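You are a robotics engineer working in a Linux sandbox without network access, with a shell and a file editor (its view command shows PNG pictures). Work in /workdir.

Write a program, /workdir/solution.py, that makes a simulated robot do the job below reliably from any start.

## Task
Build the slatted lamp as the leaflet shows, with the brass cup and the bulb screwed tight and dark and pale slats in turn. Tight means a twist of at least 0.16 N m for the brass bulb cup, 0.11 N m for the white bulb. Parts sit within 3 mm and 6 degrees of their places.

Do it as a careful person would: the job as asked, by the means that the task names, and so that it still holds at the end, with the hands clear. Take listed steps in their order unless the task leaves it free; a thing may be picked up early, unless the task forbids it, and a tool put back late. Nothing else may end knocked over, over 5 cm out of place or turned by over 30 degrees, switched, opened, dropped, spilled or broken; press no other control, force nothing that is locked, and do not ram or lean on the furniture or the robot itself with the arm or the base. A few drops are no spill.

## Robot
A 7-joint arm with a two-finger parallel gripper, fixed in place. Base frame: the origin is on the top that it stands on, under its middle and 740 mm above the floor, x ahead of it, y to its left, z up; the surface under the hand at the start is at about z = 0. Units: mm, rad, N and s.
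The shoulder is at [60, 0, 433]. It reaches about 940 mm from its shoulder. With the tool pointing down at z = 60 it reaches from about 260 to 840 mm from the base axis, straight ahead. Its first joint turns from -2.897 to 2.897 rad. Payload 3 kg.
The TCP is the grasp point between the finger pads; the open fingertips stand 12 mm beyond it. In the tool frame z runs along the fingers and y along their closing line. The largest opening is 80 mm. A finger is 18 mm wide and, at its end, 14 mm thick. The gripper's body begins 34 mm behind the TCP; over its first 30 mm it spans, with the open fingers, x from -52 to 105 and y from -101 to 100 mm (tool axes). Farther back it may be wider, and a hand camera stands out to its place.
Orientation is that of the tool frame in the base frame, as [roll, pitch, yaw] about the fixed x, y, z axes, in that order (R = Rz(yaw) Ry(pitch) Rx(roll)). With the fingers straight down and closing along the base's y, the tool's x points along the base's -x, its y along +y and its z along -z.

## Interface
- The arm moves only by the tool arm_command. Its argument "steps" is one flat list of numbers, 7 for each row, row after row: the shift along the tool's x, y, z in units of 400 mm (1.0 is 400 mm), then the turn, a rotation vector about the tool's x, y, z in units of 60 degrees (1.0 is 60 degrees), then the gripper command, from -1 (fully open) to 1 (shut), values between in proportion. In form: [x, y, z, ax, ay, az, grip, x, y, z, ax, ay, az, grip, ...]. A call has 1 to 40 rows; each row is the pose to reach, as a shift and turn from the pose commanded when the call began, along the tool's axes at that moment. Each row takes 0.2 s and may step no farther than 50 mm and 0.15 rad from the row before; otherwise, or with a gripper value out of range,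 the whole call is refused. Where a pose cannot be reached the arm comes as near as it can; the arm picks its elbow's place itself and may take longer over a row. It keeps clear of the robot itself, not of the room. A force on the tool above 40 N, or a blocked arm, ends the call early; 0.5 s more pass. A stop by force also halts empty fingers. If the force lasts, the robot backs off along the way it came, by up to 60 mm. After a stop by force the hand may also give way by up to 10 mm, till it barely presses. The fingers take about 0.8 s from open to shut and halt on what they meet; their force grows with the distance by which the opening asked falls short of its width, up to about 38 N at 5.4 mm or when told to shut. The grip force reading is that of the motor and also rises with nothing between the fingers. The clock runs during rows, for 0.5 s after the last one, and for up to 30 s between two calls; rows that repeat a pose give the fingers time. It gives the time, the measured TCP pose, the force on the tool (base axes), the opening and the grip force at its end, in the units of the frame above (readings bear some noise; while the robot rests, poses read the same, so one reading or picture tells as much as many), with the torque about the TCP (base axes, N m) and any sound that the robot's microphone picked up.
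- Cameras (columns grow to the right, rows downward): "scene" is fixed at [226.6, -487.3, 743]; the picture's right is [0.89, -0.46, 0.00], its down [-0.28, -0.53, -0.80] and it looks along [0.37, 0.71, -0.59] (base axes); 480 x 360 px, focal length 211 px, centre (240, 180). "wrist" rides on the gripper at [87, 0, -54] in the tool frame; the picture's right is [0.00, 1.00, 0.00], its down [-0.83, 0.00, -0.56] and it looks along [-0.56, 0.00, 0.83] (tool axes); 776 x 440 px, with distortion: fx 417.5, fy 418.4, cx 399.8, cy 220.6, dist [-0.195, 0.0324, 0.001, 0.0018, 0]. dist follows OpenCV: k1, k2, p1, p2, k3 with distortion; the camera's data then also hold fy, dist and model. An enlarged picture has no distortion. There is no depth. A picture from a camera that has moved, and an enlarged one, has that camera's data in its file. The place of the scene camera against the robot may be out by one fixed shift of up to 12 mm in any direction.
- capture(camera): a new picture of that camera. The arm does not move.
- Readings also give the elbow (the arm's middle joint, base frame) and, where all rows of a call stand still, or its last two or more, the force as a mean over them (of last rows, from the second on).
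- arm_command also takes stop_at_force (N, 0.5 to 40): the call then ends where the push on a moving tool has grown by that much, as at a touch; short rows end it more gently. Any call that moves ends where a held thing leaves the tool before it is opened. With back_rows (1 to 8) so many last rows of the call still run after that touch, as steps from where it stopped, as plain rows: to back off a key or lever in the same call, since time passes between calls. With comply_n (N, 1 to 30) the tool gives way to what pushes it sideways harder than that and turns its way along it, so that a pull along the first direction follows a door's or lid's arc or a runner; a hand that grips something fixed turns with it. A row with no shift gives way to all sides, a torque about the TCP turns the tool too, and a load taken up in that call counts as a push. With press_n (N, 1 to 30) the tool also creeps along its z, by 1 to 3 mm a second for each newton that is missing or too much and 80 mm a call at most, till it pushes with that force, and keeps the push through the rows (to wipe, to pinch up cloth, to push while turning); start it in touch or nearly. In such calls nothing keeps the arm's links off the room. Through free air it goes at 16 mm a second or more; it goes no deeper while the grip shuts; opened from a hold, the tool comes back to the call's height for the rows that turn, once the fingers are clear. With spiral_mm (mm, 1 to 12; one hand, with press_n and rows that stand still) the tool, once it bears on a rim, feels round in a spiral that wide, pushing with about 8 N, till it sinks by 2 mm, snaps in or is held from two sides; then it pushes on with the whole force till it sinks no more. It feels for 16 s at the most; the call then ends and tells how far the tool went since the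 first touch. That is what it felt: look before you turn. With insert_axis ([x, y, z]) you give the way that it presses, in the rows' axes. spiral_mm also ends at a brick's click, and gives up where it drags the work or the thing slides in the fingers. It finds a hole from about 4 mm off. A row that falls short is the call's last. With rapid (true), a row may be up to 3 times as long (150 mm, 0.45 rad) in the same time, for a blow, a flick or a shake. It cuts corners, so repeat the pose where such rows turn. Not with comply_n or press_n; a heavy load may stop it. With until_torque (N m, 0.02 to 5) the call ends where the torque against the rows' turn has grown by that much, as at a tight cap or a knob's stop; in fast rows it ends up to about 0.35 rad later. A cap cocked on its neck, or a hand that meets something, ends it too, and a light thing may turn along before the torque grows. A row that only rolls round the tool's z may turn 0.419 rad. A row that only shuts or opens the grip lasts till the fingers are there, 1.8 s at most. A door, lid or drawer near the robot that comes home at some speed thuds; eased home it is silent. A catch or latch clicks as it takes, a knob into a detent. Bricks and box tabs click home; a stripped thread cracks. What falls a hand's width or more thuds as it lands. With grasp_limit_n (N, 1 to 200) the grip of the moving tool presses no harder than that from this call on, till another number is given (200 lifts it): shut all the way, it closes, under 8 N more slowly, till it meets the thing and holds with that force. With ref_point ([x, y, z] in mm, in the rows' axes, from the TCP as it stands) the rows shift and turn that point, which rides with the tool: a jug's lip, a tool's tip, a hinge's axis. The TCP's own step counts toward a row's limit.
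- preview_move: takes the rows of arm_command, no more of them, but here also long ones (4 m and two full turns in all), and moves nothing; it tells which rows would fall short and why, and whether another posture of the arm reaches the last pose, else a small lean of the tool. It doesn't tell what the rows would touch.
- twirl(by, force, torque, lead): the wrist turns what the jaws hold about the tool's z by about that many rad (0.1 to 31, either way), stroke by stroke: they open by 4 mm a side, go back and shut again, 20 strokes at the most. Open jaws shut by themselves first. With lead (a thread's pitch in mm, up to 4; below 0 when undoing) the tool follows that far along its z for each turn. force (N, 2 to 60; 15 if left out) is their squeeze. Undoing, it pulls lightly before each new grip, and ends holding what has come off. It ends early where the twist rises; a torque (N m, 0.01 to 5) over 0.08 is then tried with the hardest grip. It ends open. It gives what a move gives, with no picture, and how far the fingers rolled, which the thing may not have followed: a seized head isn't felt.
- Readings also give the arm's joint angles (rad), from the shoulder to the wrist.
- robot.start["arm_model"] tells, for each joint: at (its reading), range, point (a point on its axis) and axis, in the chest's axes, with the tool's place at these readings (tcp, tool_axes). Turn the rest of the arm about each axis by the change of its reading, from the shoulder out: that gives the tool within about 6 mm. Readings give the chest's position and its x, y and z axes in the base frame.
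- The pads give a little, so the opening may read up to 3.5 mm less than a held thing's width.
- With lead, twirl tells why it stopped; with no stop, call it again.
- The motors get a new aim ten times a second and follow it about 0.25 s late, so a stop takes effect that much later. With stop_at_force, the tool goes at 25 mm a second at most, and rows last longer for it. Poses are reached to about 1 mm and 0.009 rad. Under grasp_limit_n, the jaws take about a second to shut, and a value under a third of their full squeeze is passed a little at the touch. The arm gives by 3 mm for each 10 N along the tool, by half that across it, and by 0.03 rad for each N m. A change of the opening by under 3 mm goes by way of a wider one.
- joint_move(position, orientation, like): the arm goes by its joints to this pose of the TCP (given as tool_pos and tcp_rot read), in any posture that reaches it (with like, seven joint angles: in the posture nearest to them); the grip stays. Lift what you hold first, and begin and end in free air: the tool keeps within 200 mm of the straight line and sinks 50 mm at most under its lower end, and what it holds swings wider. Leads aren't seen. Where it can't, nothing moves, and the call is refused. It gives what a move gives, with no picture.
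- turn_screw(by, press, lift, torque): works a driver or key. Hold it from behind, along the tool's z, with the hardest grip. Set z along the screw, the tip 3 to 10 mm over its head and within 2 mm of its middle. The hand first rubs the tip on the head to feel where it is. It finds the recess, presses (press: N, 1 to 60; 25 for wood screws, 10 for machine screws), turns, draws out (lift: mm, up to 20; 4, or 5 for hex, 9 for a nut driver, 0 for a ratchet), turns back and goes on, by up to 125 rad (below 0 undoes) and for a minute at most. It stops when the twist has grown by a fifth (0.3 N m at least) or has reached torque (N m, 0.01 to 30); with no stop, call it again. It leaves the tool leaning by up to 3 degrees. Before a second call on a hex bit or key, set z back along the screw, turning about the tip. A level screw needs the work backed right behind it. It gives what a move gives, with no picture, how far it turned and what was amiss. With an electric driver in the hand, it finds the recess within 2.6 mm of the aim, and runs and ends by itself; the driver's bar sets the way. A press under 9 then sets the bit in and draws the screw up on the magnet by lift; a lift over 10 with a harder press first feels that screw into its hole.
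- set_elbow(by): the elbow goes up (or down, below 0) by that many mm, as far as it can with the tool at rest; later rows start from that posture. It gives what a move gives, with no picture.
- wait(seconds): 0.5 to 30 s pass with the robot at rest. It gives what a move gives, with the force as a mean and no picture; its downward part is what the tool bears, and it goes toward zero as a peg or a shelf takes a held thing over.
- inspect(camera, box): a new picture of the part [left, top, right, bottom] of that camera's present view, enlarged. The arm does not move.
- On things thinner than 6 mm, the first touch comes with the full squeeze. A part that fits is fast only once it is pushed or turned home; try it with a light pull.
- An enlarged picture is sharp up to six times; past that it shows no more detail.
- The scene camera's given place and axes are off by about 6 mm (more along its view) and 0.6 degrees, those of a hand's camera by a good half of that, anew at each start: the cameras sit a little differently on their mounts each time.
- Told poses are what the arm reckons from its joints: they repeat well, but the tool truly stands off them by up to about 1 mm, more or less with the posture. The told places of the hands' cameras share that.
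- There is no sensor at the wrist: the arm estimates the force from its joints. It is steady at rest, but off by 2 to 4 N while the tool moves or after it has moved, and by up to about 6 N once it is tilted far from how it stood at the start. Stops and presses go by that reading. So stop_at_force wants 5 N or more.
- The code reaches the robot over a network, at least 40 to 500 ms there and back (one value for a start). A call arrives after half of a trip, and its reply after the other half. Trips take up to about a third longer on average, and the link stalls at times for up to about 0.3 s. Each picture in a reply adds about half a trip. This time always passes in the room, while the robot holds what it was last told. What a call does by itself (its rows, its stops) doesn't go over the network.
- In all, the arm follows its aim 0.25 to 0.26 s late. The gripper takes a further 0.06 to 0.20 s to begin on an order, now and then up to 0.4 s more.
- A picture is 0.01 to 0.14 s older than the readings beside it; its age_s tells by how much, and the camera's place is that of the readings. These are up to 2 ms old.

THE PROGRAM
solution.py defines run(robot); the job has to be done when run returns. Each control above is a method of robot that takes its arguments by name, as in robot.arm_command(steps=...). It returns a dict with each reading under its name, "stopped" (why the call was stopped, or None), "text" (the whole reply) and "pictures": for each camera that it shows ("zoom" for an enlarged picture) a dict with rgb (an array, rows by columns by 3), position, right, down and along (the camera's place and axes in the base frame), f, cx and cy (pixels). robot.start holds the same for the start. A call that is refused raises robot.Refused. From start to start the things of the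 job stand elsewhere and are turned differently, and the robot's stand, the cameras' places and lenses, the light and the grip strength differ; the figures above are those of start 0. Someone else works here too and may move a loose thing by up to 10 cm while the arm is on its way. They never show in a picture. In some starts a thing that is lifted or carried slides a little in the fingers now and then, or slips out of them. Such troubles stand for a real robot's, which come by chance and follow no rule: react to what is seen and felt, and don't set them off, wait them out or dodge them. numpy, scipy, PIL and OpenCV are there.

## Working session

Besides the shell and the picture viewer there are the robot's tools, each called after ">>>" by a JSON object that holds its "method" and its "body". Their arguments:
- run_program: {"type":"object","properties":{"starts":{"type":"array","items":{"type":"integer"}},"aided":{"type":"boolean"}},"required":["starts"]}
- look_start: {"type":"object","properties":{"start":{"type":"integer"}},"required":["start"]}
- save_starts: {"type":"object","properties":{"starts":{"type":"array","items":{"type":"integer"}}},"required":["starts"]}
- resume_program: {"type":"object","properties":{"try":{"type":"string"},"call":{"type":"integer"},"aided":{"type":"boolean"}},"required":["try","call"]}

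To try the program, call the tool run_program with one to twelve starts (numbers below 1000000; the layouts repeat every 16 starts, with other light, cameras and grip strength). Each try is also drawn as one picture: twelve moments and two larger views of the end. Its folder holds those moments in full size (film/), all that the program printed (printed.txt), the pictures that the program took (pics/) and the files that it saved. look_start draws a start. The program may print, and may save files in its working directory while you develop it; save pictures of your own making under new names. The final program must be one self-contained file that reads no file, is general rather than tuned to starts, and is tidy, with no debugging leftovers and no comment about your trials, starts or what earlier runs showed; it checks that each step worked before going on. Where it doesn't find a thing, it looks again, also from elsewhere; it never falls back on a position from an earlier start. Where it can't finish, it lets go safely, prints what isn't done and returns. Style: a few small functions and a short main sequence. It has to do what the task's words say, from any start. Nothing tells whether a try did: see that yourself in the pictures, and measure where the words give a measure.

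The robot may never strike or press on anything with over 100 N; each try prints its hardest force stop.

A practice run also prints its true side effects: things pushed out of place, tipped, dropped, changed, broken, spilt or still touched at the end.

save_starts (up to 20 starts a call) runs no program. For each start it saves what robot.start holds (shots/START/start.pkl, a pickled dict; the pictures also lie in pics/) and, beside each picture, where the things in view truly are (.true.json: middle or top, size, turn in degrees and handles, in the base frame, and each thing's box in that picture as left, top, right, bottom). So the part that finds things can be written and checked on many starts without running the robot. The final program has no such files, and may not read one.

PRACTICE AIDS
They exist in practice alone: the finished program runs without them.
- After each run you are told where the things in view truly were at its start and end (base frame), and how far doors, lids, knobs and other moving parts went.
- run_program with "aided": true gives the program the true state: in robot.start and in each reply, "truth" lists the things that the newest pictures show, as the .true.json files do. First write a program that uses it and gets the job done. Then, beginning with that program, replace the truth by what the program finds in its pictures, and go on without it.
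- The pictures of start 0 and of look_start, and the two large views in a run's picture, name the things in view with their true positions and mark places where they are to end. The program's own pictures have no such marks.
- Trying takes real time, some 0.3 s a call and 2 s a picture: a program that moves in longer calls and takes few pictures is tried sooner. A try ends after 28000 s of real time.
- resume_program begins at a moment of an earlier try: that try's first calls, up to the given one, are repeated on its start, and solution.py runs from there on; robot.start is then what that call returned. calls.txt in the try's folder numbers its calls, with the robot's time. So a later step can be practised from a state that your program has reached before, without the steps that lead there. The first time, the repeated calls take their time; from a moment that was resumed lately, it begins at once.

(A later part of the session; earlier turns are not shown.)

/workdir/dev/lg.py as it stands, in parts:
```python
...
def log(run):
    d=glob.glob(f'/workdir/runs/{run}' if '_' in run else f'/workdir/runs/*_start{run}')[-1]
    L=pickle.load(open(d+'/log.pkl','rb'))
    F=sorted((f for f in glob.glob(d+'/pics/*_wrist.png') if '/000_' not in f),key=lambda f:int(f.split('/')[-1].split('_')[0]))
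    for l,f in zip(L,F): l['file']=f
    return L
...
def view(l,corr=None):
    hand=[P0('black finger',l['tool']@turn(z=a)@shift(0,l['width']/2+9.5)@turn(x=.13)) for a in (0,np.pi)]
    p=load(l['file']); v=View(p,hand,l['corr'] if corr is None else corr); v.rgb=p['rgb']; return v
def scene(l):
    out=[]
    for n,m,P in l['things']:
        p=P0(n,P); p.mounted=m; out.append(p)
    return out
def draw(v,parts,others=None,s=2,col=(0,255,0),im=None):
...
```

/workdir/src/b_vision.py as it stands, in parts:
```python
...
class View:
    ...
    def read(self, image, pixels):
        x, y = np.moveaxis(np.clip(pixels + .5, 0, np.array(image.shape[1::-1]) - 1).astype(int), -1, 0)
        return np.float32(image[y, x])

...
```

```bash
cd /workdir && cat src/c_arm.py src/d_bench.py
```

```text
# ---------------------------------------------------------------- moving

class Mishap(Exception):
    """A step did not work out."""


class Missing(Exception):
    """A thing can't be found."""


def astray(part, text='is not where it was'):
    """Marks part as one to be looked for, and gives the mishap to raise."""
    part.lost = True
    return Mishap(f'the {part.name} {text}')


def climb(tool, height):
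    """Waypoints straight up from tool to that height, leaning where the arm is folded or stretched too far."""
    azimuth, reach, z, side, inward, roll = to_polar(tool)
    if height < z + 25:
        return [tool]
    if reach < 335:
        inward = max(inward, min((335 - reach) / 250, .7))
    if reach > 765:
        inward = min(inward, (765 - reach) / 210)
    return [from_polar(azimuth, reach, level, side, inward, roll) for level in (z + 25, height)]


class Arm:
    """Moves the hand among known solids."""

    def __init__(self, robot):
        self.robot, self.reply, self.chain = robot, robot.start, Chain(robot.start)
        self.opening = robot.start['width']   # as asked for; zero while gripping
        self.held = self.held_width = None    # the part in the hand, and the opening on it
        self.hold = self.first_hold = None    # its pose in the tool frame: as last seen, and as taken

    @property
    def tool(self):
        pose = shift(*self.reply['tool_pos'])
        pose[:3, :3] = Rotation.from_euler('xyz', self.reply['tcp_rot']).as_matrix()
        return pose

    def rows(self, poses):
        moves = inv(self.tool) @ poses
        grip = np.full(len(moves), np.clip(1 - self.opening / 40, -1, 1))
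        return np.column_stack([moves[:, :3, 3] / 400, rotvec(moves) / (np.pi / 3), grip]).ravel().tolist()

    def command(self, poses, **options):
        self.reply = self.robot.arm_command(steps=self.rows(poses), **options)
        if self.held:
            self.held.pose = self.tool @ self.hold
            if self.reply['width'] < self.held_width - 4.5:
                part, self.held = self.held, None
                part.pose = shift(*part.centre[:2])
                raise astray(part, 'has left the fingers')

    def move(self, *waypoints, **options):
        """Goes through the waypoints; tells whether it got to the last one without a stop."""
        poses = route([self.tool, *waypoints])
        for start in range(0, len(poses), 20):
            self.command(poses[start:start + 20], **options)
            if self.reply['stopped'] or 'out of reach' in self.reply['text']:
                return False
        return True

    def grip(self, opening):
        self.opening = opening
        self.command(self.tool[None])
        return self.reply['width']

    def reaches(self, waypoints):
        steps = self.rows(route([self.tool, *waypoints], step=130)[:40])
        return 'short' not in self.robot.preview_move(steps=steps)['text']

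    def costs(self, tools, opening, solids, spared=(), load=None):
        """How awkward each tool pose is; infinite where it is out of reach or touches something.

        The fingers and the load's points (in the tool frame) may touch the spared solids and the table.
        """
        angles, joints, reached = self.chain.solve(tools)
        forearm = joints[:, 4, None] + np.linspace(0, .6, 4)[:, None] * (joints[:, 3] - joints[:, 4])[:, None]
        body, tips = apply(tools, HAND[:, :3]), fingers(opening)
        gaps = [distance(forearm, solids) - 72, body[..., 2] - HAND[:, 3],
                distance(body, [*solids, *spared]) - HAND[:, 3], distance(apply(tools, tips[:, :3]), solids) - tips[:, 3]]
        if load is not None:
            gaps += [distance(apply(tools, load), solids), apply(tools, load)[..., 2]]
        gap = np.hstack(gaps).min(1)
        strain = 30 * np.maximum(angles[:, 3] - 2.9, 0) + 8 * np.maximum(.8 - angles[:, 3], 0)
        strain += np.maximum(np.abs(angles[:, 6] + .6) - 1.5, 0) + np.abs(angles[:, 4])
        strain += (angles[:, 5] < .2) * np.maximum(72 - distance(apply(tools, WRIST), solids).min(1), 0) / 6
        return np.where(reached & (gap > 2), strain + (np.maximum(25 - gap, 0) / 8) ** 2, np.inf)

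    def way(self, goal, solids, lowest=0):
        """Waypoints up, across at no less than the lowest height, and down to goal; None if all are blocked."""
        start, ways = self.tool, []
        for rise in (0, 50, 110, 180, 280):
            height = max(start[2, 3], goal[2, 3], lowest) + rise
            up, down = climb(start, height), climb(goal, height)[::-1]
            middle = (to_polar(up[-1]) + to_polar(down[0])) / 2
            ways.append([*up, *down, goal])
            ways.append([*up, from_polar(middle[0], 420, height, roll=middle[5]), *down, goal])
        routes = [route([start, *way], step=25) for way in ways]
        load = apply(self.hold, self.held.skin) if self.held else None
        costs = self.costs(np.concatenate(routes), self.reply['width'], solids, load=load) + .3
        totals = [part.sum() for part in np.split(costs, np.cumsum([len(poses) for poses in routes])[:-1])]
        return ways[np.argmin(totals)] if np.isfinite(min(totals)) else None

    def travel(self, goal, solids, lowest=0, then=()):
        """Goes to goal through free air, if there is a way and the poses after it are in reach too."""
        self.raise_elbow()
        way = self.way(goal, solids, lowest)
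        if way is None or not self.reaches([*way, *then]):
            return False
        if not self.move(*way):
            raise Mishap('the arm was stopped on its way')
        return True

    def raise_elbow(self):
        angles, joints, reached = self.chain.solve(self.tool[None])
        sag = joints[0, 3, 2] - self.reply['elbow'][2]
        if reached[0] and angles[0, 3] < 2.95 and sag > 15:
            self.reply = self.robot.set_elbow(by=float(sag))

    def repose(self, goal):
        """Goes to goal by the joints, ending with the elbow up; tells whether there was a way."""
        try:
            self.reply = self.robot.joint_move(
                position=goal[:3, 3].tolist(), like=self.chain.solve(goal[None])[0][0].tolist(),
                orientation=Rotation.from_matrix(goal[:3, :3]).as_euler('xyz').tolist())
        except self.robot.Refused:
            return False
        return True

    def ready_pose(self):
        return from_polar(np.clip(to_polar(self.tool)[0], -1, 1), 360, 450)

    def get_ready(self):
        """Goes high over the bench. A forearm caught behind the post comes back between post and shoulder."""
        (azimuth, reach, z, _, _, roll), ready = to_polar(self.tool), self.ready_pose()
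        self.move(from_polar(azimuth, reach, max(z, 330), roll=roll))
        if not self.repose(ready) and azimuth > 1.5:
            self.move(from_polar(azimuth, 500, 400, roll=roll), from_polar(3.1, 500, 450, roll=roll))
            self.reply = self.robot.set_elbow(by=200)
            self.move(from_polar(3.1, 130, 680), from_polar(1, 130, 680))
            self.repose(ready)

    def unwind(self, solids):
        """Turns the shoulder back if it has flipped over, as it may when the hand works close to the stand."""
        if abs(self.reply['joint angles'][2]) > 1.5 and self.travel(self.ready_pose(), solids, 420):
            ok = self.repose(self.ready_pose())  # DEV:self.repose(self.ready_pose())
            print('unwind', ok, self.reply['joint angles'])  # DEV


# ---------------------------------------------------------------- keeping track of things

SLIDE = (4, 4, 0, 0, 0, .03)            # how far off a thing that stands on the bench may be from a guess
TUMBLE = (3, 3, 4, .08, .08, .12)       # and one that has fallen
SETTLED = (2.5, 2.5, .3, .006, .006, .02)
# How a held part may sit: how far it has slid down, its play about that, and how much speaks against it.
IN_HAND = [(0, (.8, .6, 1, 0, .008, 0), 0), *((slide, (.8, .6, 3, 0, .008, 0), .15) for slide in (5, 10, 15, 20)),
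           (0, (1.5, .6, 2, 0, .05, 0), .25)]
SWINGS = (0, .3, -.2)                   # each sweep of a search looks from other places
FOUND = .06                             # the least score of a true find


class Bench:
    """The workplace as last seen, and the ways to look at it."""

    def __init__(self, robot):
        self.robot, self.arm, self.correction = robot, Arm(robot), shift()
        self.parts = [Part(name) for name in ORDER]
        self.foot, *_, self.hub, self.cup, self.bulb = self.parts[:8]
        self.slats, self.finger = self.parts[8:], Part('black finger')
        self.rack, self.block, self.leaflet = Part('wooden rack'), Part('maple block'), Part('white leaflet')
        self.foot.mounted, self.foot.done, self.foot.seat = True, True, shift()

    def things(self, *but):
        things = [*self.parts, self.rack, self.block, self.leaflet]
        return [thing for thing in things if thing.pose is not None and thing not in but]

    def lamp(self):
        return [part for part in self.parts if part.mounted]

    def lamp_top(self):
        return max(part.pose[2, 3] + part.height for part in self.lamp())

    def set_lamp(self):
        foot = shift(*self.foot.pose[:2, 3])
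        for part in self.lamp():
            part.pose = foot @ part.seat

    def mount(self, *parts):
        for part in parts:
            part.mounted, part.seat = True, shift(*-self.foot.pose[:2, 3]) @ part.pose

    def riders(self, part):
        return self.lamp()[1:] if part is self.foot else []

    def solids(self, *but):
        solids = ROBOT_SOLIDS + [solid for thing in self.things(self.arm.held, *but) for solid in thing.solids()]
        if self.rack.pose is not None:
            solids.append((self.rack.pose, (-1500, MAT[1, 1] + 10, 0), (1500, 1000, 800), 0))   # the wall
        if self.leaflet.pose is not None:
            solids.append((self.leaflet.pose, (-225, 0, 0), (225, 170, 305), 0))                # its stand
        return solids

    def on_mat(self, points, margin):
        local = apply(inv(self.rack.pose), points)[..., :2]
        return ((local > MAT[0] + margin) & (local < MAT[1] - margin)).all(-1)

    def allowed(self, part, poses):
        """Which poses put part on the bench and not inside another thing."""
        axis = apply(poses, np.outer([.3, .5, .7], UP) * min(part.height, 2 * part.middle[2]))
        solids = [solid for other in self.things(part, *self.riders(part)) for solid in other.solids()]
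        free = (distance(axis, solids) > 2.5).all(1)
        free &= apply(poses, part.skin[::3])[..., 2].min(1) > -7
        return free & (self.rack.pose is None or self.on_mat(axis, 5).all(1))

    # ---- taking pictures

    def view(self):
        hand = [copy(self.finger), copy(self.finger)]
        for finger, side in zip(hand, (0, np.pi)):
            finger.pose = self.arm.tool @ turn(z=side) @ shift(0, self.arm.reply['width'] / 2 + 9.5) @ turn(x=.13)
        return View(self.robot.capture(camera='wrist')['pictures']['wrist'], hand, self.correction)

    def overview(self, swing):
        """Views of the mat from high up, on a sweep round the shoulder and back."""
        stations = [(azimuth, 1.35) for azimuth in (-1.6, -.9, -.2, .5, 1.2)]
        stations += [(azimuth, -1.35) for azimuth in (1.6, 1, .3, -.4)]
        views = [self.view() for azimuth, roll in stations
                 if self.arm.travel(from_polar(azimuth + swing, 350, 450, roll=roll), self.solids(), 420)]
        return [view for view in views if view.mat[0] < min(view.mat[0] for view in views) + .05]

    def look_round(self, spot, height=15):
        """Views of a spot from nearby, from four directions as different as the room allows."""
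        arm, views = self.arm, []
        yaw, lean = grid(np.arange(12) * np.pi / 6, [-.25, 0, .15, .3, .6])
        tools = shift(*spot[:2], height) @ turn(z=yaw) @ turn(y=lean) @ DOWN @ shift(126, 0, -261)
        costs, sights = arm.costs(tools, 40, self.solids()), tools[:, :3, :3] @ [-.56, 0, .83]
        while len(views) < 4 and np.isfinite(costs).any():
            rolls = np.abs([to_polar(tool)[5] - to_polar(arm.tool)[5] for tool in tools])
            best = np.argmin(costs + .5 * rolls)
            if arm.travel(tools[best], self.solids(), tools[best, 2, 3]):
                views.append(self.view())
                costs += 12 * np.maximum(0, .7 - norm(sights - sights[best], axis=1))
            costs[best] = np.inf
        return views

    # ---- finding things

    def locate(self, part, seeds, views, spread, least=FOUND):
        """Searches the views for part near the seeds; returns the score of the find, or zero if there is none."""
        riders = self.riders(part)
        score, pose = search(part, riders, seeds.reshape(-1, 4, 4), views, self.things(part, *riders), spread, self.allowed)
        print('   locate', part.name, round(score, 3), pose is not None and (pose[:3, 3], round(np.degrees(tilt(pose @ DOWN)))))  # DEV
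        if score <= least:
            return 0
        part.pose = pose
        return score

    def locate_standing(self, part, views):
        spots = blobs(part, views, part.middle[2])[:12]
        x, y, yaw = grid([-6, 0, 6], [-6, 0, 6], np.arange(6 if part is self.hub else 1) * np.pi / 24)
        return self.locate(part, shift(*spots.T[:2])[:, None] @ shift(x, y) @ turn(z=yaw), views, SLIDE)

    def locate_fallen(self, part, views):
        """Searches for part in any attitude, and tries the best find end for end too."""
        score = len(views) > 1 and self.locate(part, guesses(part, views, self.solids(part, self.rack)), views, TUMBLE)
        if not score:
            return 0
        self.locate(part, part.pose @ shift(z=part.height + np.arange(-8, 9, 4)) @ turn(x=np.pi), views, TUMBLE, score)
        if part.kind in ('ball', 'disc', 'spool') and part.pose[2, 2] < 0:
            part.pose = part.pose @ shift(z=part.height) @ turn(x=np.pi)
        centre, axis = part.centre, part.pose[:3, 2]
        if part.round and axis[2] > .99:
            part.pose = shift(*centre) @ turn(*np.cross(axis, UP)) @ shift(*-centre) @ part.pose
        elif part.round:
            part.pose = part.pose @ turn(z=np.arctan2(part.pose[2, 1], part.pose[2, 0]))
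        lowest = apply(part.pose, part.points)[:, 2].min()
        part.pose = shift(z=-lowest * (lowest < 3)) @ part.pose
        return score

    def locate_rack(self, views):
        """Finds the rack with its slats, and the block, which is fixed to the bench like the rack."""
        spots = blobs(self.rack, views, 35)
        spots = spots[distance(spots, self.solids()) > 30][:5]
        x, y, yaw = grid(np.arange(-96, 97, 12), np.arange(-30, 31, 10), np.arange(30) * np.pi / 30)
        seeds = shift(*spots.T[:2])[:, None] @ turn(z=yaw) @ shift(x, y)
        if not self.locate(self.rack, seeds, views, (6, 6, 0, 0, 0, .05)):
            return
        pose = self.rack.pose @ turn(z=np.pi * (inv(self.rack.pose)[1, 3] > 0))
        self.rack.pose, self.block.pose = pose, pose @ shift(-420, 45)
        for slat, slot in zip(self.slats, pose @ RACK_SLOTS):
            slat.pose = slot
        darkness = []
        for slat in self.slats:
            points = apply(slat.pose, np.outer(range(50, 111, 10), UP))
            pixels = [(view, view.pixels(points[view.sees(points, self.things(slat))])) for view in views]
            darkness.append(np.mean(np.concatenate(
                [view.read(view.shade('walnut') - view.shade('maple'), some) for view, some in pixels] + [[0]])))
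        for slat, slot in zip(self.slats, np.argsort(darkness)[::-1]):
            slat.pose = pose @ RACK_SLOTS[slot]
        print('   darkness', np.round(darkness, 2))  # DEV

    def survey(self):
        """Finds everything on the bench, and learns how the camera sits on the hand."""
        self.arm.get_ready()
        views, rounds = [], self.parts[:8]
        for swing in SWINGS:
            views = views[-9:] + self.overview(swing)
            rough = [Part(part.name, shift(*spot[:2])) for part in rounds for spot in blobs(part, views, part.middle[2])[:1]]
            self.correction = calibrate(rough, views, [], self.correction)
            for part in (self.foot, self.hub, self.rack, *rounds):
                if part.pose is None:
                    self.locate_rack(views) if part is self.rack else self.locate_standing(part, views)
            if self.rack.pose is not None and self.leaflet.pose is None:
                x, y, yaw = grid(np.arange(-760, 200, 16), np.arange(0, 220, 8), np.arange(-5, 6) / 25)
                seeds = self.rack.pose @ shift(x, y, 2) @ turn(z=yaw) @ turn(x=-np.pi / 6)
                self.locate(self.leaflet, seeds, views, (9, 3, 3, .003, .015, .02))
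            missing = [thing for thing in (self.rack, *rounds, self.leaflet) if thing.pose is None]
            if not missing:
                break
        if missing and missing[0] is not self.leaflet:
            raise Missing(f'the {missing[0].name} is nowhere to be seen')
        near = self.look_round(self.foot.centre)
        self.correction = calibrate(rounds, views + near, self.things(), self.correction)
        fit([self.rack, self.block, *self.slats], views + near, self.things(), (2, 2, 0, 0, 0, .01))
        self.take_stock(near)

    def find(self, part):
        """Looks for part round its last place, then all over the bench; a far find is confirmed from nearby."""
        locate = self.locate_standing if part is self.foot else self.locate_fallen
        for swing in SWINGS:
            spot = part.centre
            by_lamp = norm((spot - self.foot.centre)[:2]) < 110 and (swing <= 0 or part is self.foot)
            views = self.look_round(spot, self.lamp_top() - 110 if by_lamp else max(spot[2], 15))
            if not locate(part, views):
                locate(part, self.overview(swing))
            elif norm((part.centre - spot)[:2]) < 110:
                part.lost = False
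                self.set_lamp()
                return self.take_stock(views, part)
        raise Missing(f'the {part.name} is nowhere to be seen')

    def take_stock(self, views, *but):
        """Checks the foot and the loose parts that the views show well, and marks those that have moved."""
        for part in self.parts:
            if (part is self.foot or not part.mounted) and part not in (self.arm.held, *but):
                others = self.things(part)
                showing = [view for view in views if view.sees(apply(part.pose, part.skin), others).mean() > .4]
                if len(showing) > 1 and fit([copy(part)], showing, others, SETTLED)[0] < .55:
                    print(astray(part))

    # ---- looking again at what is known

    def look_at(self, part):
        """Refines the pose of a part that is about to be taken, and makes sure that it is at rest."""
        for _ in range(3):
            before, centre = part.pose, part.centre
            match = fit([part], [self.view()], self.things(), SETTLED, shift(*centre))[0]
            print('   look', part.name, round(match, 2), part.centre - centre)  # DEV
            if match < .6:
                break
            if norm(part.centre - centre) < 2:
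                return self.set_lamp()
        part.pose = before
        raise astray(part)

    def look_in_hand(self, view):
        """Refines how the held part sits in the fingers: as it was taken, else slid down, else swung aside."""
        arm, part = self.arm, self.arm.held
        others, trials = self.things(part), []
        for slide, spread, doubt in IN_HAND:
            part.pose = shift(z=-slide) @ arm.tool @ arm.first_hold
            match = fit([part], [view], others, spread, levelled(arm.tool))[0]
            trials.append((min(height_match(part, view, others), match + .1) - doubt, part.pose))
        part.pose = max(trials, key=lambda trial: trial[0])[1]
        before = arm.tool @ arm.first_hold  # DEV
        print('   hand' if part.pose is trials[0][1] else 'slid', part.name, [round(float(t[0]), 2) for t in trials], (part.pose - before)[:3, 3] @ levelled(arm.tool)[:3, :3], np.degrees(rotvec(part.pose @ inv(before))))  # DEV
        arm.hold = inv(arm.tool) @ part.pose
        if part.pose is not trials[0][1]:
            arm.first_hold = arm.hold

    def look_at_lamp(self, view, *group):
        """Refines the lamp's pose, then that of a group of its parts, which have play; tells how far it moved."""
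        before, hub, built = self.foot.pose, self.hub, [part for part in self.parts if part.done]
        if hub.done and not any(slat.mounted for slat in self.slats):
            trials = [copy(hub) for _ in range(5)]
            for trial, swing in zip(trials, (0, 1, -1, 2, -2)):
                trial.pose = hub.pose @ turn(z=swing * np.pi / 20)
            best = max(trials, key=lambda trial: fit([trial], [view], self.things(hub), (3, 3, 0, 0, 0, .05))[0])
            hub.pose = hub.pose @ turn(z=rotvec(inv(hub.pose) @ best.pose)[2])
        match = fit(built, [view], self.things(), (3, 3, 0, 0, 0, .02))[0]
        moved = norm((self.foot.pose - before)[:2, 3])
        print('   lamp', round(match, 2), (self.foot.pose - before)[:2, 3])  # DEV
        if match < .5 or moved > 9:
            self.foot.pose = before
            self.set_lamp()
            raise astray(self.foot)
        if group:
            centre = group[0].centre  # DEV
            match = fit(group, [view], self.things(), (.7, .7, 0, 0, 0, .02))[0]  # DEV:fit(group, [view], self.things(), (.7, .7, 0, 0, 0, .02))
            print('   base', round(match, 2), group[0].centre - centre)  # DEV
        self.mount(*built)
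        self.set_lamp()
        return moved

    def height_on_lamp(self, part):
        """Tells how far a part that was put on the lamp stands above its seat; in doubt it looks from all round."""
        views, seen = [self.view()], copy(part)
        self.look_at_lamp(views[0])
        for again in (False, True):
            views, seen.pose = self.look_round(part.centre, part.centre[2]) if again else views, part.pose
            match = fit([seen], views, self.things(part), (.7, .7, 3, 0, 0, .02))[0]
            print('   seat', part.name, round(match, 2), (inv(part.pose) @ seen.pose)[:3, 3])  # DEV
            if match > .6:
                height = (seen.pose - part.pose)[2, 3]
                part.pose = shift(z=-height) @ seen.pose
                self.mount(part)
                return height
        part.mounted, part.pose = False, shift(*part.centre[:2])
        raise astray(part, 'is not on the lamp')
```

```bash
cd /workdir && cat src/e_job.py
```

```text
# ---------------------------------------------------------------- the job

LEANS = np.radians(np.arange(-64, 65, 8))
ROUND = turn(z=np.arange(24) * np.pi / 12)
HOVER = 45    # how far from a grasp the hand comes in
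CLEAR = 14    # how far over a rim a part is lined up
NUDGES = [(0, 0), (0, 0), (2, 0), (-2, 0), (0, 1.5), (0, -1.5), (4, 0), (-4, 0), (0, 0)]   # in the levelled tool's axes


def lean_costs(tools):
    """The cost of leaning each tool as it does; infinite if it leans too far, or sideways."""
    return np.where((tilt(tools) < 1.15) & (np.abs(tools[..., 2, 1]) < .1), 3 * tilt(tools), np.inf)


def grasps(part):
    """Tool poses that hold part, the poses to come from, the widths held and the costs."""
    sides = ROUND if part.round else ROUND[::6]
    slopes = np.abs((part.pose @ sides)[:, 2, 1])
    side, lean, hold = grid(np.flatnonzero(slopes < max(.1 if part.round else .3, slopes.min() + .01)), LEANS, part.holds)
    across = (side % 2 == 1) & (not part.round)
    frames = levelled(part.pose @ shift(z=hold) @ sides[side])
    outline = part.edges[:, 0]
    floors = {h: apply(part.pose, outline[np.abs(outline[:, 2] - h) < 12.5])[:, 2].min() + 2 for h in part.holds}
    rise = np.maximum([floors[h] for h in hold] + 12 * np.cos(lean) + 9 * np.abs(np.sin(lean)) - frames[:, 2, 3], 0)
    tools = frames @ shift(z=rise) @ turn(y=lean) @ DOWN
    hovers = shift(z=HOVER) @ tools if part.kind in ('slat', 'foot') else tools @ shift(z=-HOVER)
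    costs = 8 * np.abs(lean) + 3 * across + np.abs(hold - part.holds[0]) / 5
    return tools, hovers, np.where(across, 30, part.width), costs


class Job(Bench):
    """The steps of the work."""

    # ---- where a part can be held, and where it can go

    def reach_costs(self, tools, hovers, openings, touched, absent=()):
        """The cost of each short move from a hover to a tool pose, where the fingers may touch those parts."""
        spared = [solid for part in touched for solid in part.solids()]
        costs = np.zeros(len(tools))
        for opening in set(openings):
            some = openings == opening
            both = self.arm.costs(np.concatenate([tools[some], hovers[some]]), opening, self.solids(*touched, *absent), spared)
            costs[some] = both.reshape(2, -1).mean(0)
        return costs

    def place_costs(self, part, goals, depth, holds, widths):
        """For each hold (row) and goal (column), the cost of putting part there, that far into a hole."""
        tools = goals @ inv(holds)[:, None]
        costs = lean_costs(tools)
        some = np.isfinite(costs)
        core = [other for other in self.lamp() if other.round and part is not self.foot]
        costs[some] += self.reach_costs(tools[some], shift(z=depth + CLEAR) @ tools[some],
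                                        (widths + 8)[some.nonzero()[0]], core, [part, *self.riders(part)])
        return costs

    def options(self, part, goals, depth):
        """The grasps (cost, tool, hover, width) with which part can be put at one of the goals, best first."""
        tools, hovers, widths, costs = grasps(part)
        holds = inv(tools) @ part.pose
        costs = costs + lean_costs(goals @ inv(holds)[:, None]).min(1, initial=np.inf)
        some = np.isfinite(costs)
        costs[some] += self.reach_costs(tools[some], hovers[some], widths[some] + 10, [part])
        best = np.argsort(costs)[:min(16, np.isfinite(costs).sum())]
        costs = costs[best] + self.place_costs(part, goals, depth, holds[best], widths[best]).min(1, initial=np.inf)
        return [(cost, tools[i], hovers[i], widths[i]) for cost, i in sorted(zip(costs, best)) if np.isfinite(cost)]

    def base(self, part):
        """What part goes onto."""
        return {'slat': self.hub, 'bulb': self.cup}.get(part.kind, self.foot)

    def seats(self, part):
        """The poses at which part is let go on the lamp, and how deep it has gone in by then."""
        base = self.base(part)
        if part.kind == 'slat':
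            return self.vacant(base.pose @ HUB_SLOTS[int(part.colour == 'maple')::2]), TENON
        height = max(SEATS[part.kind] + THREADS.get(part.kind, [0])[0], 160 - part.holds[0])
        return shift(*base.pose[:2, 3], height) @ ROUND, self.lamp_top() - height

    def vacant(self, slots):
        """Both ways round for each slot that has no slat in it or lying over it."""
        solids = [solid for slat in self.slats if slat is not self.arm.held for solid in slat.solids()]
        slots = slots[distance(apply(slots, shift(*grid([-12, 0, 12], 0, [18, 40, 100]))[:, :3, 3]), solids).min(1) > 3]
        return np.concatenate([slots, slots @ turn(z=np.pi)])

    def clearings(self, part):
        """Free places on the mat, as poses; the roomy ones near to part come first."""
        spots = (self.rack.pose @ shift(*grid(np.arange(*MAT[:, 0], 20), np.arange(*MAT[:, 1], 20))))[:, :3, 3]
        solids = self.solids(part, *self.riders(part))
        room = np.minimum(distance(spots + 10 * UP, solids), distance(spots + 80 * UP, ROBOT_SOLIDS) - 80)
        costs = np.maximum(170 - room, 0) + norm(spots - part.centre, axis=1) / 4
        fine = (room > 90) & self.on_mat(spots, 100) & (np.abs(norm(spots - [60, 0, 0], axis=1) - 520) < 160)
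        return shift(*spots[fine][np.argsort(costs[fine])].T)

    def resting_places(self, part):
        """Sets of poses to put part down at: upright ones that lead to the lamp, then lying ones."""
        clearings = self.clearings(part)[:40:8, None]
        places = clearings @ ROUND if part.round else self.vacant(self.rack.pose @ RACK_SLOTS).reshape(2, -1, 4, 4).swapaxes(0, 1)
        pose, costs = part.pose, np.full(len(places), np.inf)
        for index, place in enumerate(places):
            part.pose = place[0]
            costs[index] = min((option[0] for option in self.options(part, *self.seats(part))), default=np.inf)
        part.pose = pose
        yield places[costs < costs.min(initial=np.inf) + 5].reshape(-1, 4, 4)
        lying = turn(y=np.pi / 2) @ ROUND[::6] @ shift(*-part.middle)
        lying = shift(z=-apply(lying, part.points)[..., 2].min(1)) @ lying
        yield ((clearings[:2] @ ROUND[::2])[:, :, None] @ lying).reshape(-1, 4, 4)

    def lamp_fits(self, site):
        """Whether the hand has room all round a lamp at site, and can get at every slat beside it."""
        around = np.concatenate([site @ shift(z=z) @ ROUND[::3] @ DOWN for z in (210, 260, 400)])
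        fine = np.isfinite(self.arm.costs(around, 50, self.solids(*self.lamp()))).reshape(3, -1)
        if fine.sum(1).min() < 7 or not 335 < norm(site[:2, 3] - [60, 0]) < 720:
            return False
        solids = [(site, (0, 0, 0), (0, 0, 280), 62), *self.solids(*self.parts)]
        for slat in self.slats:
            tools, hovers, _, costs = grasps(slat)
            costs = self.arm.costs(np.concatenate([tools[costs < 6], hovers[costs < 6]]), 40, solids)
            if not np.isfinite(costs.reshape(2, -1).sum(0)).any():
                return False
        return True

    # ---- picking and placing

    def grasp(self, part, goals, depth):
        """Grips part in a way that suits one of the goals; returns the pose it came from, or None if there is no way."""
        arm = self.arm
        for _, tool, hover, width in self.options(part, goals, depth):
            arm.grip(width + 10)
            if arm.travel(hover, self.solids(), lowest=hover[2, 3] + 40, then=[tool, hover, *climb(hover, 240)]):
                break
        else:
            return None
        hold = inv(tool) @ part.pose
        self.look_at(part)
        tool, hover = part.pose @ inv(hold), part.pose @ inv(hold) @ inv(tool) @ hover
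        arm.move(hover)
        if not arm.move(tool, stop_at_force=10):
            arm.move(hover)
            raise astray(part, 'or something else met the fingers too early')
        if not -4 < arm.grip(0) - width < 2:
            print('   width', arm.reply['width'], width)  # DEV
            arm.grip(width + 10)
            arm.move(hover)
            raise astray(part, 'is not between the fingers')
        error = inv(arm.tool) @ tool
        arm.hold = arm.first_hold = shift(error[0, 3], 0, error[2, 3]) @ turn(y=rotvec(error)[1]) @ hold
        arm.held, arm.held_width = part, arm.reply['width']
        return hover

    def pick(self, part, goals, depth):
        hover = self.grasp(part, goals, depth)
        if hover is not None:
            self.arm.move(shift(z=8) @ self.arm.tool, hover)
        return hover is not None

    def bring(self, goals, depth, height):
        """Carries the held part to that height over the handiest goal, and returns that goal."""
        arm = self.arm
        costs = self.place_costs(arm.held, goals, depth, arm.hold[None], np.array([arm.held_width]))[0]
        tools = goals @ inv(arm.hold)
        for index in np.flatnonzero(np.isfinite(costs)):
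            costs[index] += .4 * abs(to_polar(tools[index])[5] - to_polar(arm.tool)[5])
        for index in np.argsort(costs)[:min(6, np.isfinite(costs).sum())]:
            above = shift(z=height) @ tools[index]
            if arm.travel(above, self.solids(), above[2, 3], [tools[index]]):
                return goals[index]
        raise Mishap(f'there is no way to bring the {arm.held.name} to its place')

    def align(self, goal):
        """Moves the held part to goal, and trims the error that the first move leaves."""
        arm = self.arm
        for _ in range(3):
            arm.move(goal @ inv(arm.hold))
            if norm((arm.held.pose - goal)[:2, 3]) < .5:
                break

    def lower(self, goal, depth):
        """Lowers the held part to goal, that deep in a hole. If it lands on the rim, it tries a little to the side."""
        arm, rims = self.arm, [depth]
        for nudge in NUDGES:
            self.align(shift(*levelled(arm.tool)[:2, :2] @ nudge, depth + CLEAR) @ goal)
            arm.move(shift(z=goal[2, 3] - 2 - arm.held.pose[2, 3]) @ arm.tool, stop_at_force=10)
            height = (arm.held.pose - goal)[2, 3]
            print('   lower' if len(rims) == 1 else 'nudge', nudge, round(height, 1), arm.reply['wrist_force'])  # DEV
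            if height < np.median(rims) - depth / 2:
                return
            rims.append(height)
            arm.move(shift(z=CLEAR) @ arm.tool)
            self.look_in_hand(self.view())
        raise Mishap(f'the {arm.held.name} does not go in')

    def release(self):
        """Lets go and lifts the hand off."""
        arm = self.arm
        arm.held = None
        arm.grip(arm.held_width + 9)
        arm.move(shift(z=HOVER) @ arm.tool)

    def put_down(self, places):
        part, place = self.arm.held, self.bring(places, TENON, HOVER)
        self.look_in_hand(self.view())
        self.lower(place, TENON)
        self.release()
        part.pose = place

    # ---- the steps

    def make_room(self):
        """Moves the foot if the lamp can't be built where it stands: low and in one go, as it is heavy for the grip."""
        arm, foot = self.arm, self.foot
        for site in [] if self.lamp_fits(foot.pose) else self.clearings(foot)[:600:3]:
            path = np.linspace(foot.pose, site, int(norm((site - foot.pose)[:2, 3]) / 25) + 2)
            if distance(path[:, :3, 3] + 10 * UP, self.solids(*self.lamp())).min() > 73 and self.lamp_fits(site):
                if self.grasp(foot, site[None], 6) is not None:
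                    tools = path @ inv(arm.hold)
                    arm.move(*shift(z=np.linspace(10, 20, len(path))) @ tools, tools[-1])
                    self.release()
                    self.set_lamp()
                return

    def fetch(self, parts):
        """Takes the handiest of the parts so that it can go on the lamp, or else moves one to a better place."""
        best = [min((option[0] for option in self.options(part, *self.seats(part))), default=np.inf) for part in parts]
        if any(self.pick(parts[i], *self.seats(parts[i])) for i in np.argsort(best) if np.isfinite(best[i])):
            return
        for ways in zip(*map(self.resting_places, parts)):
            for part, places in zip(parts, ways):
                if self.pick(part, places, TENON):
                    return self.put_down(places)
        raise astray(parts[0], 'is out of reach')

    def insert(self):
        """Puts the held part on the lamp and lets go."""
        arm, part = self.arm, self.arm.held
        goals, depth = self.seats(part)
        goal = self.bring(goals, depth, self.lamp_top() + 2 * CLEAR - goals[0, 2, 3])
        try:
            for look in range(5):
                view = self.view()
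                moved = self.look_at_lamp(view, self.base(part), *(slat for slat in self.slats if slat.mounted))
                self.look_in_hand(view)
                goal = min(self.seats(part)[0], key=lambda seat: norm(seat - goal))
                if look and moved < 1:
                    break
                arm.move(shift(z=depth + CLEAR) @ goal @ inv(arm.hold))
            self.lower(goal, depth)
        except Mishap:
            if arm.held:   # what slips out right over its seat may well fall home, and is looked for there first
                raise
        part.lost, part.pose = False, shift(z=SEATS[part.kind] - goal[2, 3]) @ goal
        self.mount(part)
        self.release()

    def screw(self, part, length, pitch, torque):
        """Turns part home, well past the least twist; with less to spare if the whole lamp turns along on the mat."""
        arm, height = self.arm, min(max(self.height_on_lamp(part), 0), length)
        grip = from_polar(*to_polar(part.pose @ DOWN)[:2], SEATS[part.kind] + height + part.holds[0], roll=.6)
        arm.grip(part.width + 10)
        if not (arm.travel(shift(z=HOVER) @ grip, self.solids()) and arm.move(grip, stop_at_force=10)):
            raise Mishap(f'the fingers did not get to the {part.name}')
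        for angle, factor in ((18, 1.5), (4, 1.5), (2, 1.3), (2, 1.15)):
            arm.reply = self.robot.twirl(by=angle, force=20, torque=factor * torque, lead=pitch)
            arm.opening = arm.reply['width']
            print('   twirl', arm.reply['stopped'], arm.reply.get('fingers rolled'), arm.reply.get('heard'), arm.reply['tool_pos'])  # DEV
            if 'twist' in (arm.reply['stopped'] or ''):
                arm.move(shift(z=HOVER) @ arm.tool)
                return
        raise Mishap(f'the {part.name} does not come tight')

    def secure(self, part):
        """Screws part tight if it has a thread, and makes sure that it sits in its place."""
        if part.kind in THREADS:
            self.screw(part, *THREADS[part.kind])
        height = self.height_on_lamp(part)
        if height > 3:
            if part.kind == 'slat':   # it is taken out and put in afresh
                part.mounted, part.pose = False, shift(z=height) @ part.pose
            raise Mishap(f'the {part.name} stands too high')
        part.done = True

    def step(self):
        """Does the next thing that the lamp needs."""
        todo = [part for part in self.parts if not part.done]
        lost, fresh = [part for part in self.parts if part.lost], [part for part in todo if part.mounted]
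        if lost:
            self.find(lost[0])
        elif self.arm.held:
            self.insert()
        elif fresh:
            self.secure(fresh[0])
        else:
            self.arm.unwind(self.solids())
            if not self.hub.mounted:
                self.make_room()
            self.fetch([part for part in todo if part.name == todo[0].name])

    def build(self):
        """Works through the leaflet's steps; gives up after twenty moves in a row that complete no step."""
        arm, idle, upset = self.arm, 0, False
        while not all(part.done for part in self.parts) and idle < 20:
            count = sum(part.done for part in self.parts)
            try:
                if upset:
                    arm.move(*climb(arm.tool, min(arm.tool[2, 3] + 60, 330)))
                self.step()
                upset = False
            except (Mishap, self.robot.Refused) as mishap:
                print(mishap)
                upset = True
            idle = 0 if sum(part.done for part in self.parts) > count else idle + 1

    def leave(self):
        """Sets down what is still in the hand, and takes the hand away."""
        arm = self.arm
        try:
            if arm.held:
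                self.put_down(next(self.resting_places(arm.held)))
        except Mishap:
            arm.held = None
            arm.move(shift(z=-arm.tool[2, 3]) @ arm.tool, stop_at_force=6)
            self.release()
        arm.move(*climb(arm.tool, 380))


def run(robot):
    job = Job(robot)
    try:
        job.survey()
        job.build()
    except (Mishap, Missing, robot.Refused) as trouble:
        print(trouble)
    job.leave()
    missing = [part.name for part in job.parts if not part.done]
    print('Not in place: ' + ', '.join(missing) if missing else 'The lamp is built.')
```

```bash
cd /workdir; cat dev/dbg.py dev/lg.py dev/build.sh; ls runs/035_start236
```

```text
# ======== development log
import pickle, traceback
np.set_printoptions(precision=1, suppress=True, linewidth=200)
LOG, JOB = [], []
_print = print
def print(*a):
    t = str(a[0]); clock = JOB[0].arm.reply['clock'] if JOB else 0
    _print(f'{clock:6.1f} #{len(LOG)}', *a, file=open('all.txt', 'a'))
    if not t.startswith('   '): _print(f'{clock:.0f}', *a)
_init = Bench.__init__
def init(self, robot):
    _init(self, robot); JOB.append(self); cap = robot.capture
    class Proxy:
        def __getattr__(s, k): return getattr(robot, k)
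        def capture(s, **k):
            arm = self.arm
            if arm.reply['clock'] > 2200: raise TimeoutError('dev cap')
            r = cap(**k)
            LOG.append(dict(clock=arm.reply['clock'], tool=arm.tool, held=arm.held and self.parts.index(arm.held), hold=arm.hold, width=arm.reply['width'], truth=r.get('truth'), corr=self.correction,
                            by=[f.name for f in traceback.extract_stack()[-6:-2]], things=[(p.name, p.mounted, p.pose) for p in [*self.parts, self.rack, self.block, self.leaflet]]))
            if len(LOG) % 10 == 0: pickle.dump(LOG, open('log.pkl', 'wb'))
            return r
    self.robot = Proxy()
Bench.__init__ = init
_command = Arm.command
def command(self, poses, **o):
    try: _command(self, poses, **o)
    finally:
        r = self.reply
        if r['stopped'] or r.get('heard') or 'out of reach' in r['text']:
            print(('   ' if o or not r['stopped'] else '') + 'stop', str(r['stopped']).replace('the force on the tool changed by as much as was asked', 'touch')[:70], r.get('heard'), 'out of reach' in r['text'], r['tool_pos'], 'tilt', round(np.degrees(tilt(self.tool))), r['wrist_force'], r['joint angles'] if not o else '')
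Arm.command = command
_pick = Job.grasp
def pick(self, part, goals, rise):
    ok = _pick(self, part, goals, rise)
    print('   pick', part.name, ok is not None, 'reach', round(to_polar(self.arm.tool)[1]), 'tilt', round(np.degrees(tilt(self.arm.tool))), 'w', self.arm.reply['width'], self.arm.reply['grip_force'], 'q', np.array(self.arm.reply['joint angles'])); return ok
Job.grasp = pick
_survey = Bench.survey
def survey(self):
    _survey(self); print('   calib', calibrate.last[0][:3], np.degrees(calibrate.last[0][3:]) * 100, calibrate.last[1:])
Bench.survey = survey
_run = run
def run(robot):
    try: _run(robot)
    except Exception: print(traceback.format_exc()[-700:])
    pickle.dump(LOG, open('log.pkl', 'wb'))
import sys,pickle,glob,re,time; sys.path.insert(0,'/workdir/dev')
from util import load
_src=''.join(open(f'/workdir/src/{f}').read() for f in ('a_model.py','b_vision.py','c_arm.py','d_bench.py','e_job.py'))
exec(compile(_src,'sol','exec'))
np.set_printoptions(precision=2,suppress=True,linewidth=200)
def log(run):
    d=glob.glob(f'/workdir/runs/{run}' if '_' in run else f'/workdir/runs/*_start{run}')[-1]
    L=pickle.load(open(d+'/log.pkl','rb'))
    F=sorted((f for f in glob.glob(d+'/pics/*_wrist.png') if '/000_' not in f),key=lambda f:int(f.split('/')[-1].split('_')[0]))
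    for l,f in zip(L,F): l['file']=f
    return L
_P={}
def P0(name,pose=None):
    if name not in _P: _P[name]=Part(name)
    p=copy(_P[name]); p.pose=pose; return p
def view(l,corr=None):
    hand=[P0('black finger',l['tool']@turn(z=a)@shift(0,l['width']/2+9.5)@turn(x=.13)) for a in (0,np.pi)]
    p=load(l['file']); v=View(p,hand,l['corr'] if corr is None else corr); v.rgb=p['rgb']; return v
def scene(l):
    out=[]
    for n,m,P in l['things']:
        p=P0(n,P); p.mounted=m; out.append(p)
    return out
def draw(v,parts,others=None,s=2,col=(0,255,0),im=None):
    parts=[p for p in parts if p.pose is not None]
    if im is None: im=cv2.resize(v.rgb[...,::-1],None,fx=s,fy=s,interpolation=cv2.INTER_CUBIC)
    for p in parts:
        o,c=contours(p.edges,apply(inv(p.pose),v.eye[None])[0]); b=p.edges[o|c]; P=apply(p.pose,b[:,0]); k=v.shows(v.pixels(P))
        for q in [p,*v.robot,*(others if others is not None else parts)]:
            if q.pose is not None: k[k]=~q.hides(P[k],v.eye,-.5 if q is p else .7)
        for u in (v.pixels(P[k])+.5)*s-.5: cv2.circle(im,tuple(np.rint(u*4).astype(int).tolist()),3,col,-1,cv2.LINE_AA,2)
    return im
cd /workdir; F="src/a_model.py src/b_vision.py src/c_arm.py src/d_bench.py src/e_job.py"
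if [ "$1" = final ]; then cat $F | sed -E 's/^( *).*# DEV:(.*)$/\1\2/; /# DEV$/d' > solution.py; else cat $F dev/dbg.py "$@" > solution.py; fi
python3 -m py_compile solution.py && wc -l solution.py; rm -rf __pycache__
all.txt
calls.txt
film
film.png
log.pkl
pics
printed.txt
solution.py
```

```bash
cd /workdir && tail -60 runs/035_start236/all.txt | cut -c1-220
```

```text
 171.3 #22    lamp 0.94 [-0.1 -0.2]
 171.3 #22    base 0.94 [ 0. -0.  0.]
 171.3 #22    hand walnut cone [0.95, 0.8, 0.2, 0.11, 0.02, 0.67] [ 0.4 -0.7 -0.3] [-0.3 -0.5 -0. ]
 176.9 #22    lower (0, 0) -2.3 [-2.0, 2.6, 0.4]
 177.9 #22    stop None thud False [473.9, -24.9, 160.6] tilt 1 [-1.0, 1.9, 0.3] [-0.487, 0.26, 0.358, 2.648, -0.312, 0.272, 0.686]
 179.0 #23    lamp 0.9 [-0.   0.2]
 179.0 #23    seat walnut cone 0.95 [ 0.3 -0.  -0. ]
 190.2 #24    look maple ball 0.97 [ 0.2 -0.1  0.2]
 195.3 #24    pick maple ball True reach 455 tilt 0 w 48.2 25.1 q [ 0.3  0.8  0.2  2.3 -0.9  0.1  0.4]
 200.4 #25    lamp 0.89 [-0.  -0.2]
 200.4 #25    base 0.9 [-0. -0.  0.]
 200.4 #25    hand maple ball [0.95, 0.8, 0.13, 0.07, -0.0, 0.7] [ 0.4 -0.1 -0.2] [-0.   0.1 -0. ]
 201.5 #26    lamp 0.92 [-0.2 -0. ]
 201.5 #26    base 0.9 [-0. -0.  0.]
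 201.5 #26    hand maple ball [0.88, 0.74, 0.08, 0.04, 0.04, 0.63] [ 0.4 -0.1 -0.3] [-0.   0.1  0. ]
 205.8 #26    lower (0, 0) -1.6 [0.6, 2.2, 2.1]
 207.7 #27    lamp 0.95 [-0.  -0.1]
 207.7 #27    seat maple ball 0.98 [ 0.1 -0.2  0.5]
 219.1 #28    look red disc 0.94 [0.6 0.4 0. ]
 224.2 #28    pick red disc True reach 573 tilt 0 w 48.6 24.9 q [ 0.1  1.   0.5  1.9 -0.9  0.5 -0.9]
 229.3 #28 stop stopped in row 7: the held thing left the tool; the commanded pose is  thud False [523.3, 312.9, 239.7] tilt 0 [-1.6, 1.2, -0.6] [0.136, 0.354, 0.456, 2.185, -0.26, 0.649, -1.29]
 229.3 #28 the red disc has left the fingers
 250.9 #32    locate red disc 0.53 (array([591.4, 389.6,  -0.6]), 1)
 250.9 #32    locate red disc 0.512 (array([591.6, 389.6,  15.4]), 179)
 271.2 #33    look red disc 0.9 [ 0.2 -0.3 -0.1]
 276.3 #33    pick red disc True reach 659 tilt 0 w 46.8 25.3 q [ 0.2  1.1  0.4  1.6 -0.7  0.6 -0.9]
 283.5 #34    lamp 0.96 [ 0.4 -0. ]
 283.5 #34    base 0.97 [-0.1 -0.1  0. ]
 283.5 #34    hand red disc [0.99, 0.84, 0.84, 0.07, 0.04, 0.74] [-0.6  0.4  0.6] [ 0.4 -0.1 -0. ]
 284.7 #35    lamp 0.96 [0.  0.1]
 284.7 #35    base 0.97 [-0. -0.  0.]
 284.7 #35    hand red disc [0.99, 0.84, 0.84, 0.02, 0.03, 0.74] [-0.7  0.4  0.4] [ 0.5 -0.1  0. ]
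 290.3 #35    lower (0, 0) -2.7 [-1.0, 1.1, -1.1]
 292.3 #36    lamp 0.95 [ 0.3 -0. ]
 292.3 #36    seat red disc 1.0 [ 0.1 -0.1  0.3]
 304.6 #37    look cherry spool 0.92 [0.3 0.3 0.2]
 309.5 #37    pick cherry spool True reach 414 tilt 0 w 38.2 25.3 q [ 0.9  0.7 -0.   2.5 -0.5 -0.1  0.8]
 315.3 #38    lamp 0.95 [-0.5  0.7]
 315.3 #38    base 0.93 [0. 0. 0.]
 315.3 #38    hand cherry spool [0.97, 0.82, 0.33, 0.32, 0.23, 0.73] [ 0.1 -0.1 -0.2] [-0.1 -0.2  0. ]
 316.4 #39    lamp 0.93 [ 0.2 -0.3]
 316.4 #39    base 0.95 [-0. -0.  0.]
 316.4 #39    hand cherry spool [0.97, 0.82, 0.32, 0.32, 0.27, 0.72] [ 0.5 -0.5  0.1] [-0.1 -0.2  0. ]
 320.8 #39    lower (0, 0) -2.8 [-0.1, -0.3, 0.9]
 322.8 #40    lamp 0.92 [ 0.  -0.1]
 322.8 #40    seat cherry spool 0.96 [-0.3 -0.2  0.2]
 333.5 #41    look birch hub 0.95 [0.2 0.3 0. ]
 337.9 #41    pick birch hub True reach 192 tilt 24 w 31.7 24.9 q [ 0.4  0.6 -0.   2.9 -0.3  0.1  0.2]
 343.4 #42    lamp 0 [0. 0.]
 343.4 #42 the oak foot is not where it was
 359.8 #46    locate oak foot 0.0 (array([439.9,  32.8,   0. ]), 0)
 395.6 #53    locate oak foot 0.013 (array([473.8, -25.8,   0. ]), 0)
 418.9 #57    locate oak foot 0.001 (array([304.6, 483.2,   0. ]), 0)
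 461.4 #66    locate oak foot 0.019 (array([473.5, -26.1,   0. ]), 0)
 485.3 #70    locate oak foot 0.001 (array([303.5, 484.9,   0. ]), 0)
 524.0 #78    locate oak foot 0.0 (array([476. ,  30.8,   0. ]), 0)
 524.0 #78 the oak foot is nowhere to be seen
 543.2 #79    hand birch hub [0.76, 0.61, 0.61, 0.13, 0.2, 0.51] [-0.5 -0.6 -0.9] [ 1.6  0.4 -0. ]
 547.6 #79    lower (0, 0) 0.2 [-3.4, 3.5, 1.5]
 552.5 #79 Not in place: birch hub, brass cup, white bulb, walnut slat, walnut slat, walnut slat, walnut slat, maple slat, maple slat, maple slat, maple slat
```

```bash
cd /workdir && cat > dev/t.py <<'E'
exec(open('/workdir/dev/lg.py').read())
L=log('236')
ims=[]
for i in (41,42,43,44,45,47):
    l=L[i]; v=view(l); S=scene(l)
    ims.append(cv2.resize(draw(v,[p for p in S[:8]],s=2),None,fx=.4,fy=.4,interpolation=cv2.INTER_AREA))
cv2.imwrite('dev/a.png',np.vstack([np.hstack(ims[i:i+2]) for i in (0,2,4)]))
E
python3 dev/t.py
```

```text
(no output)
```

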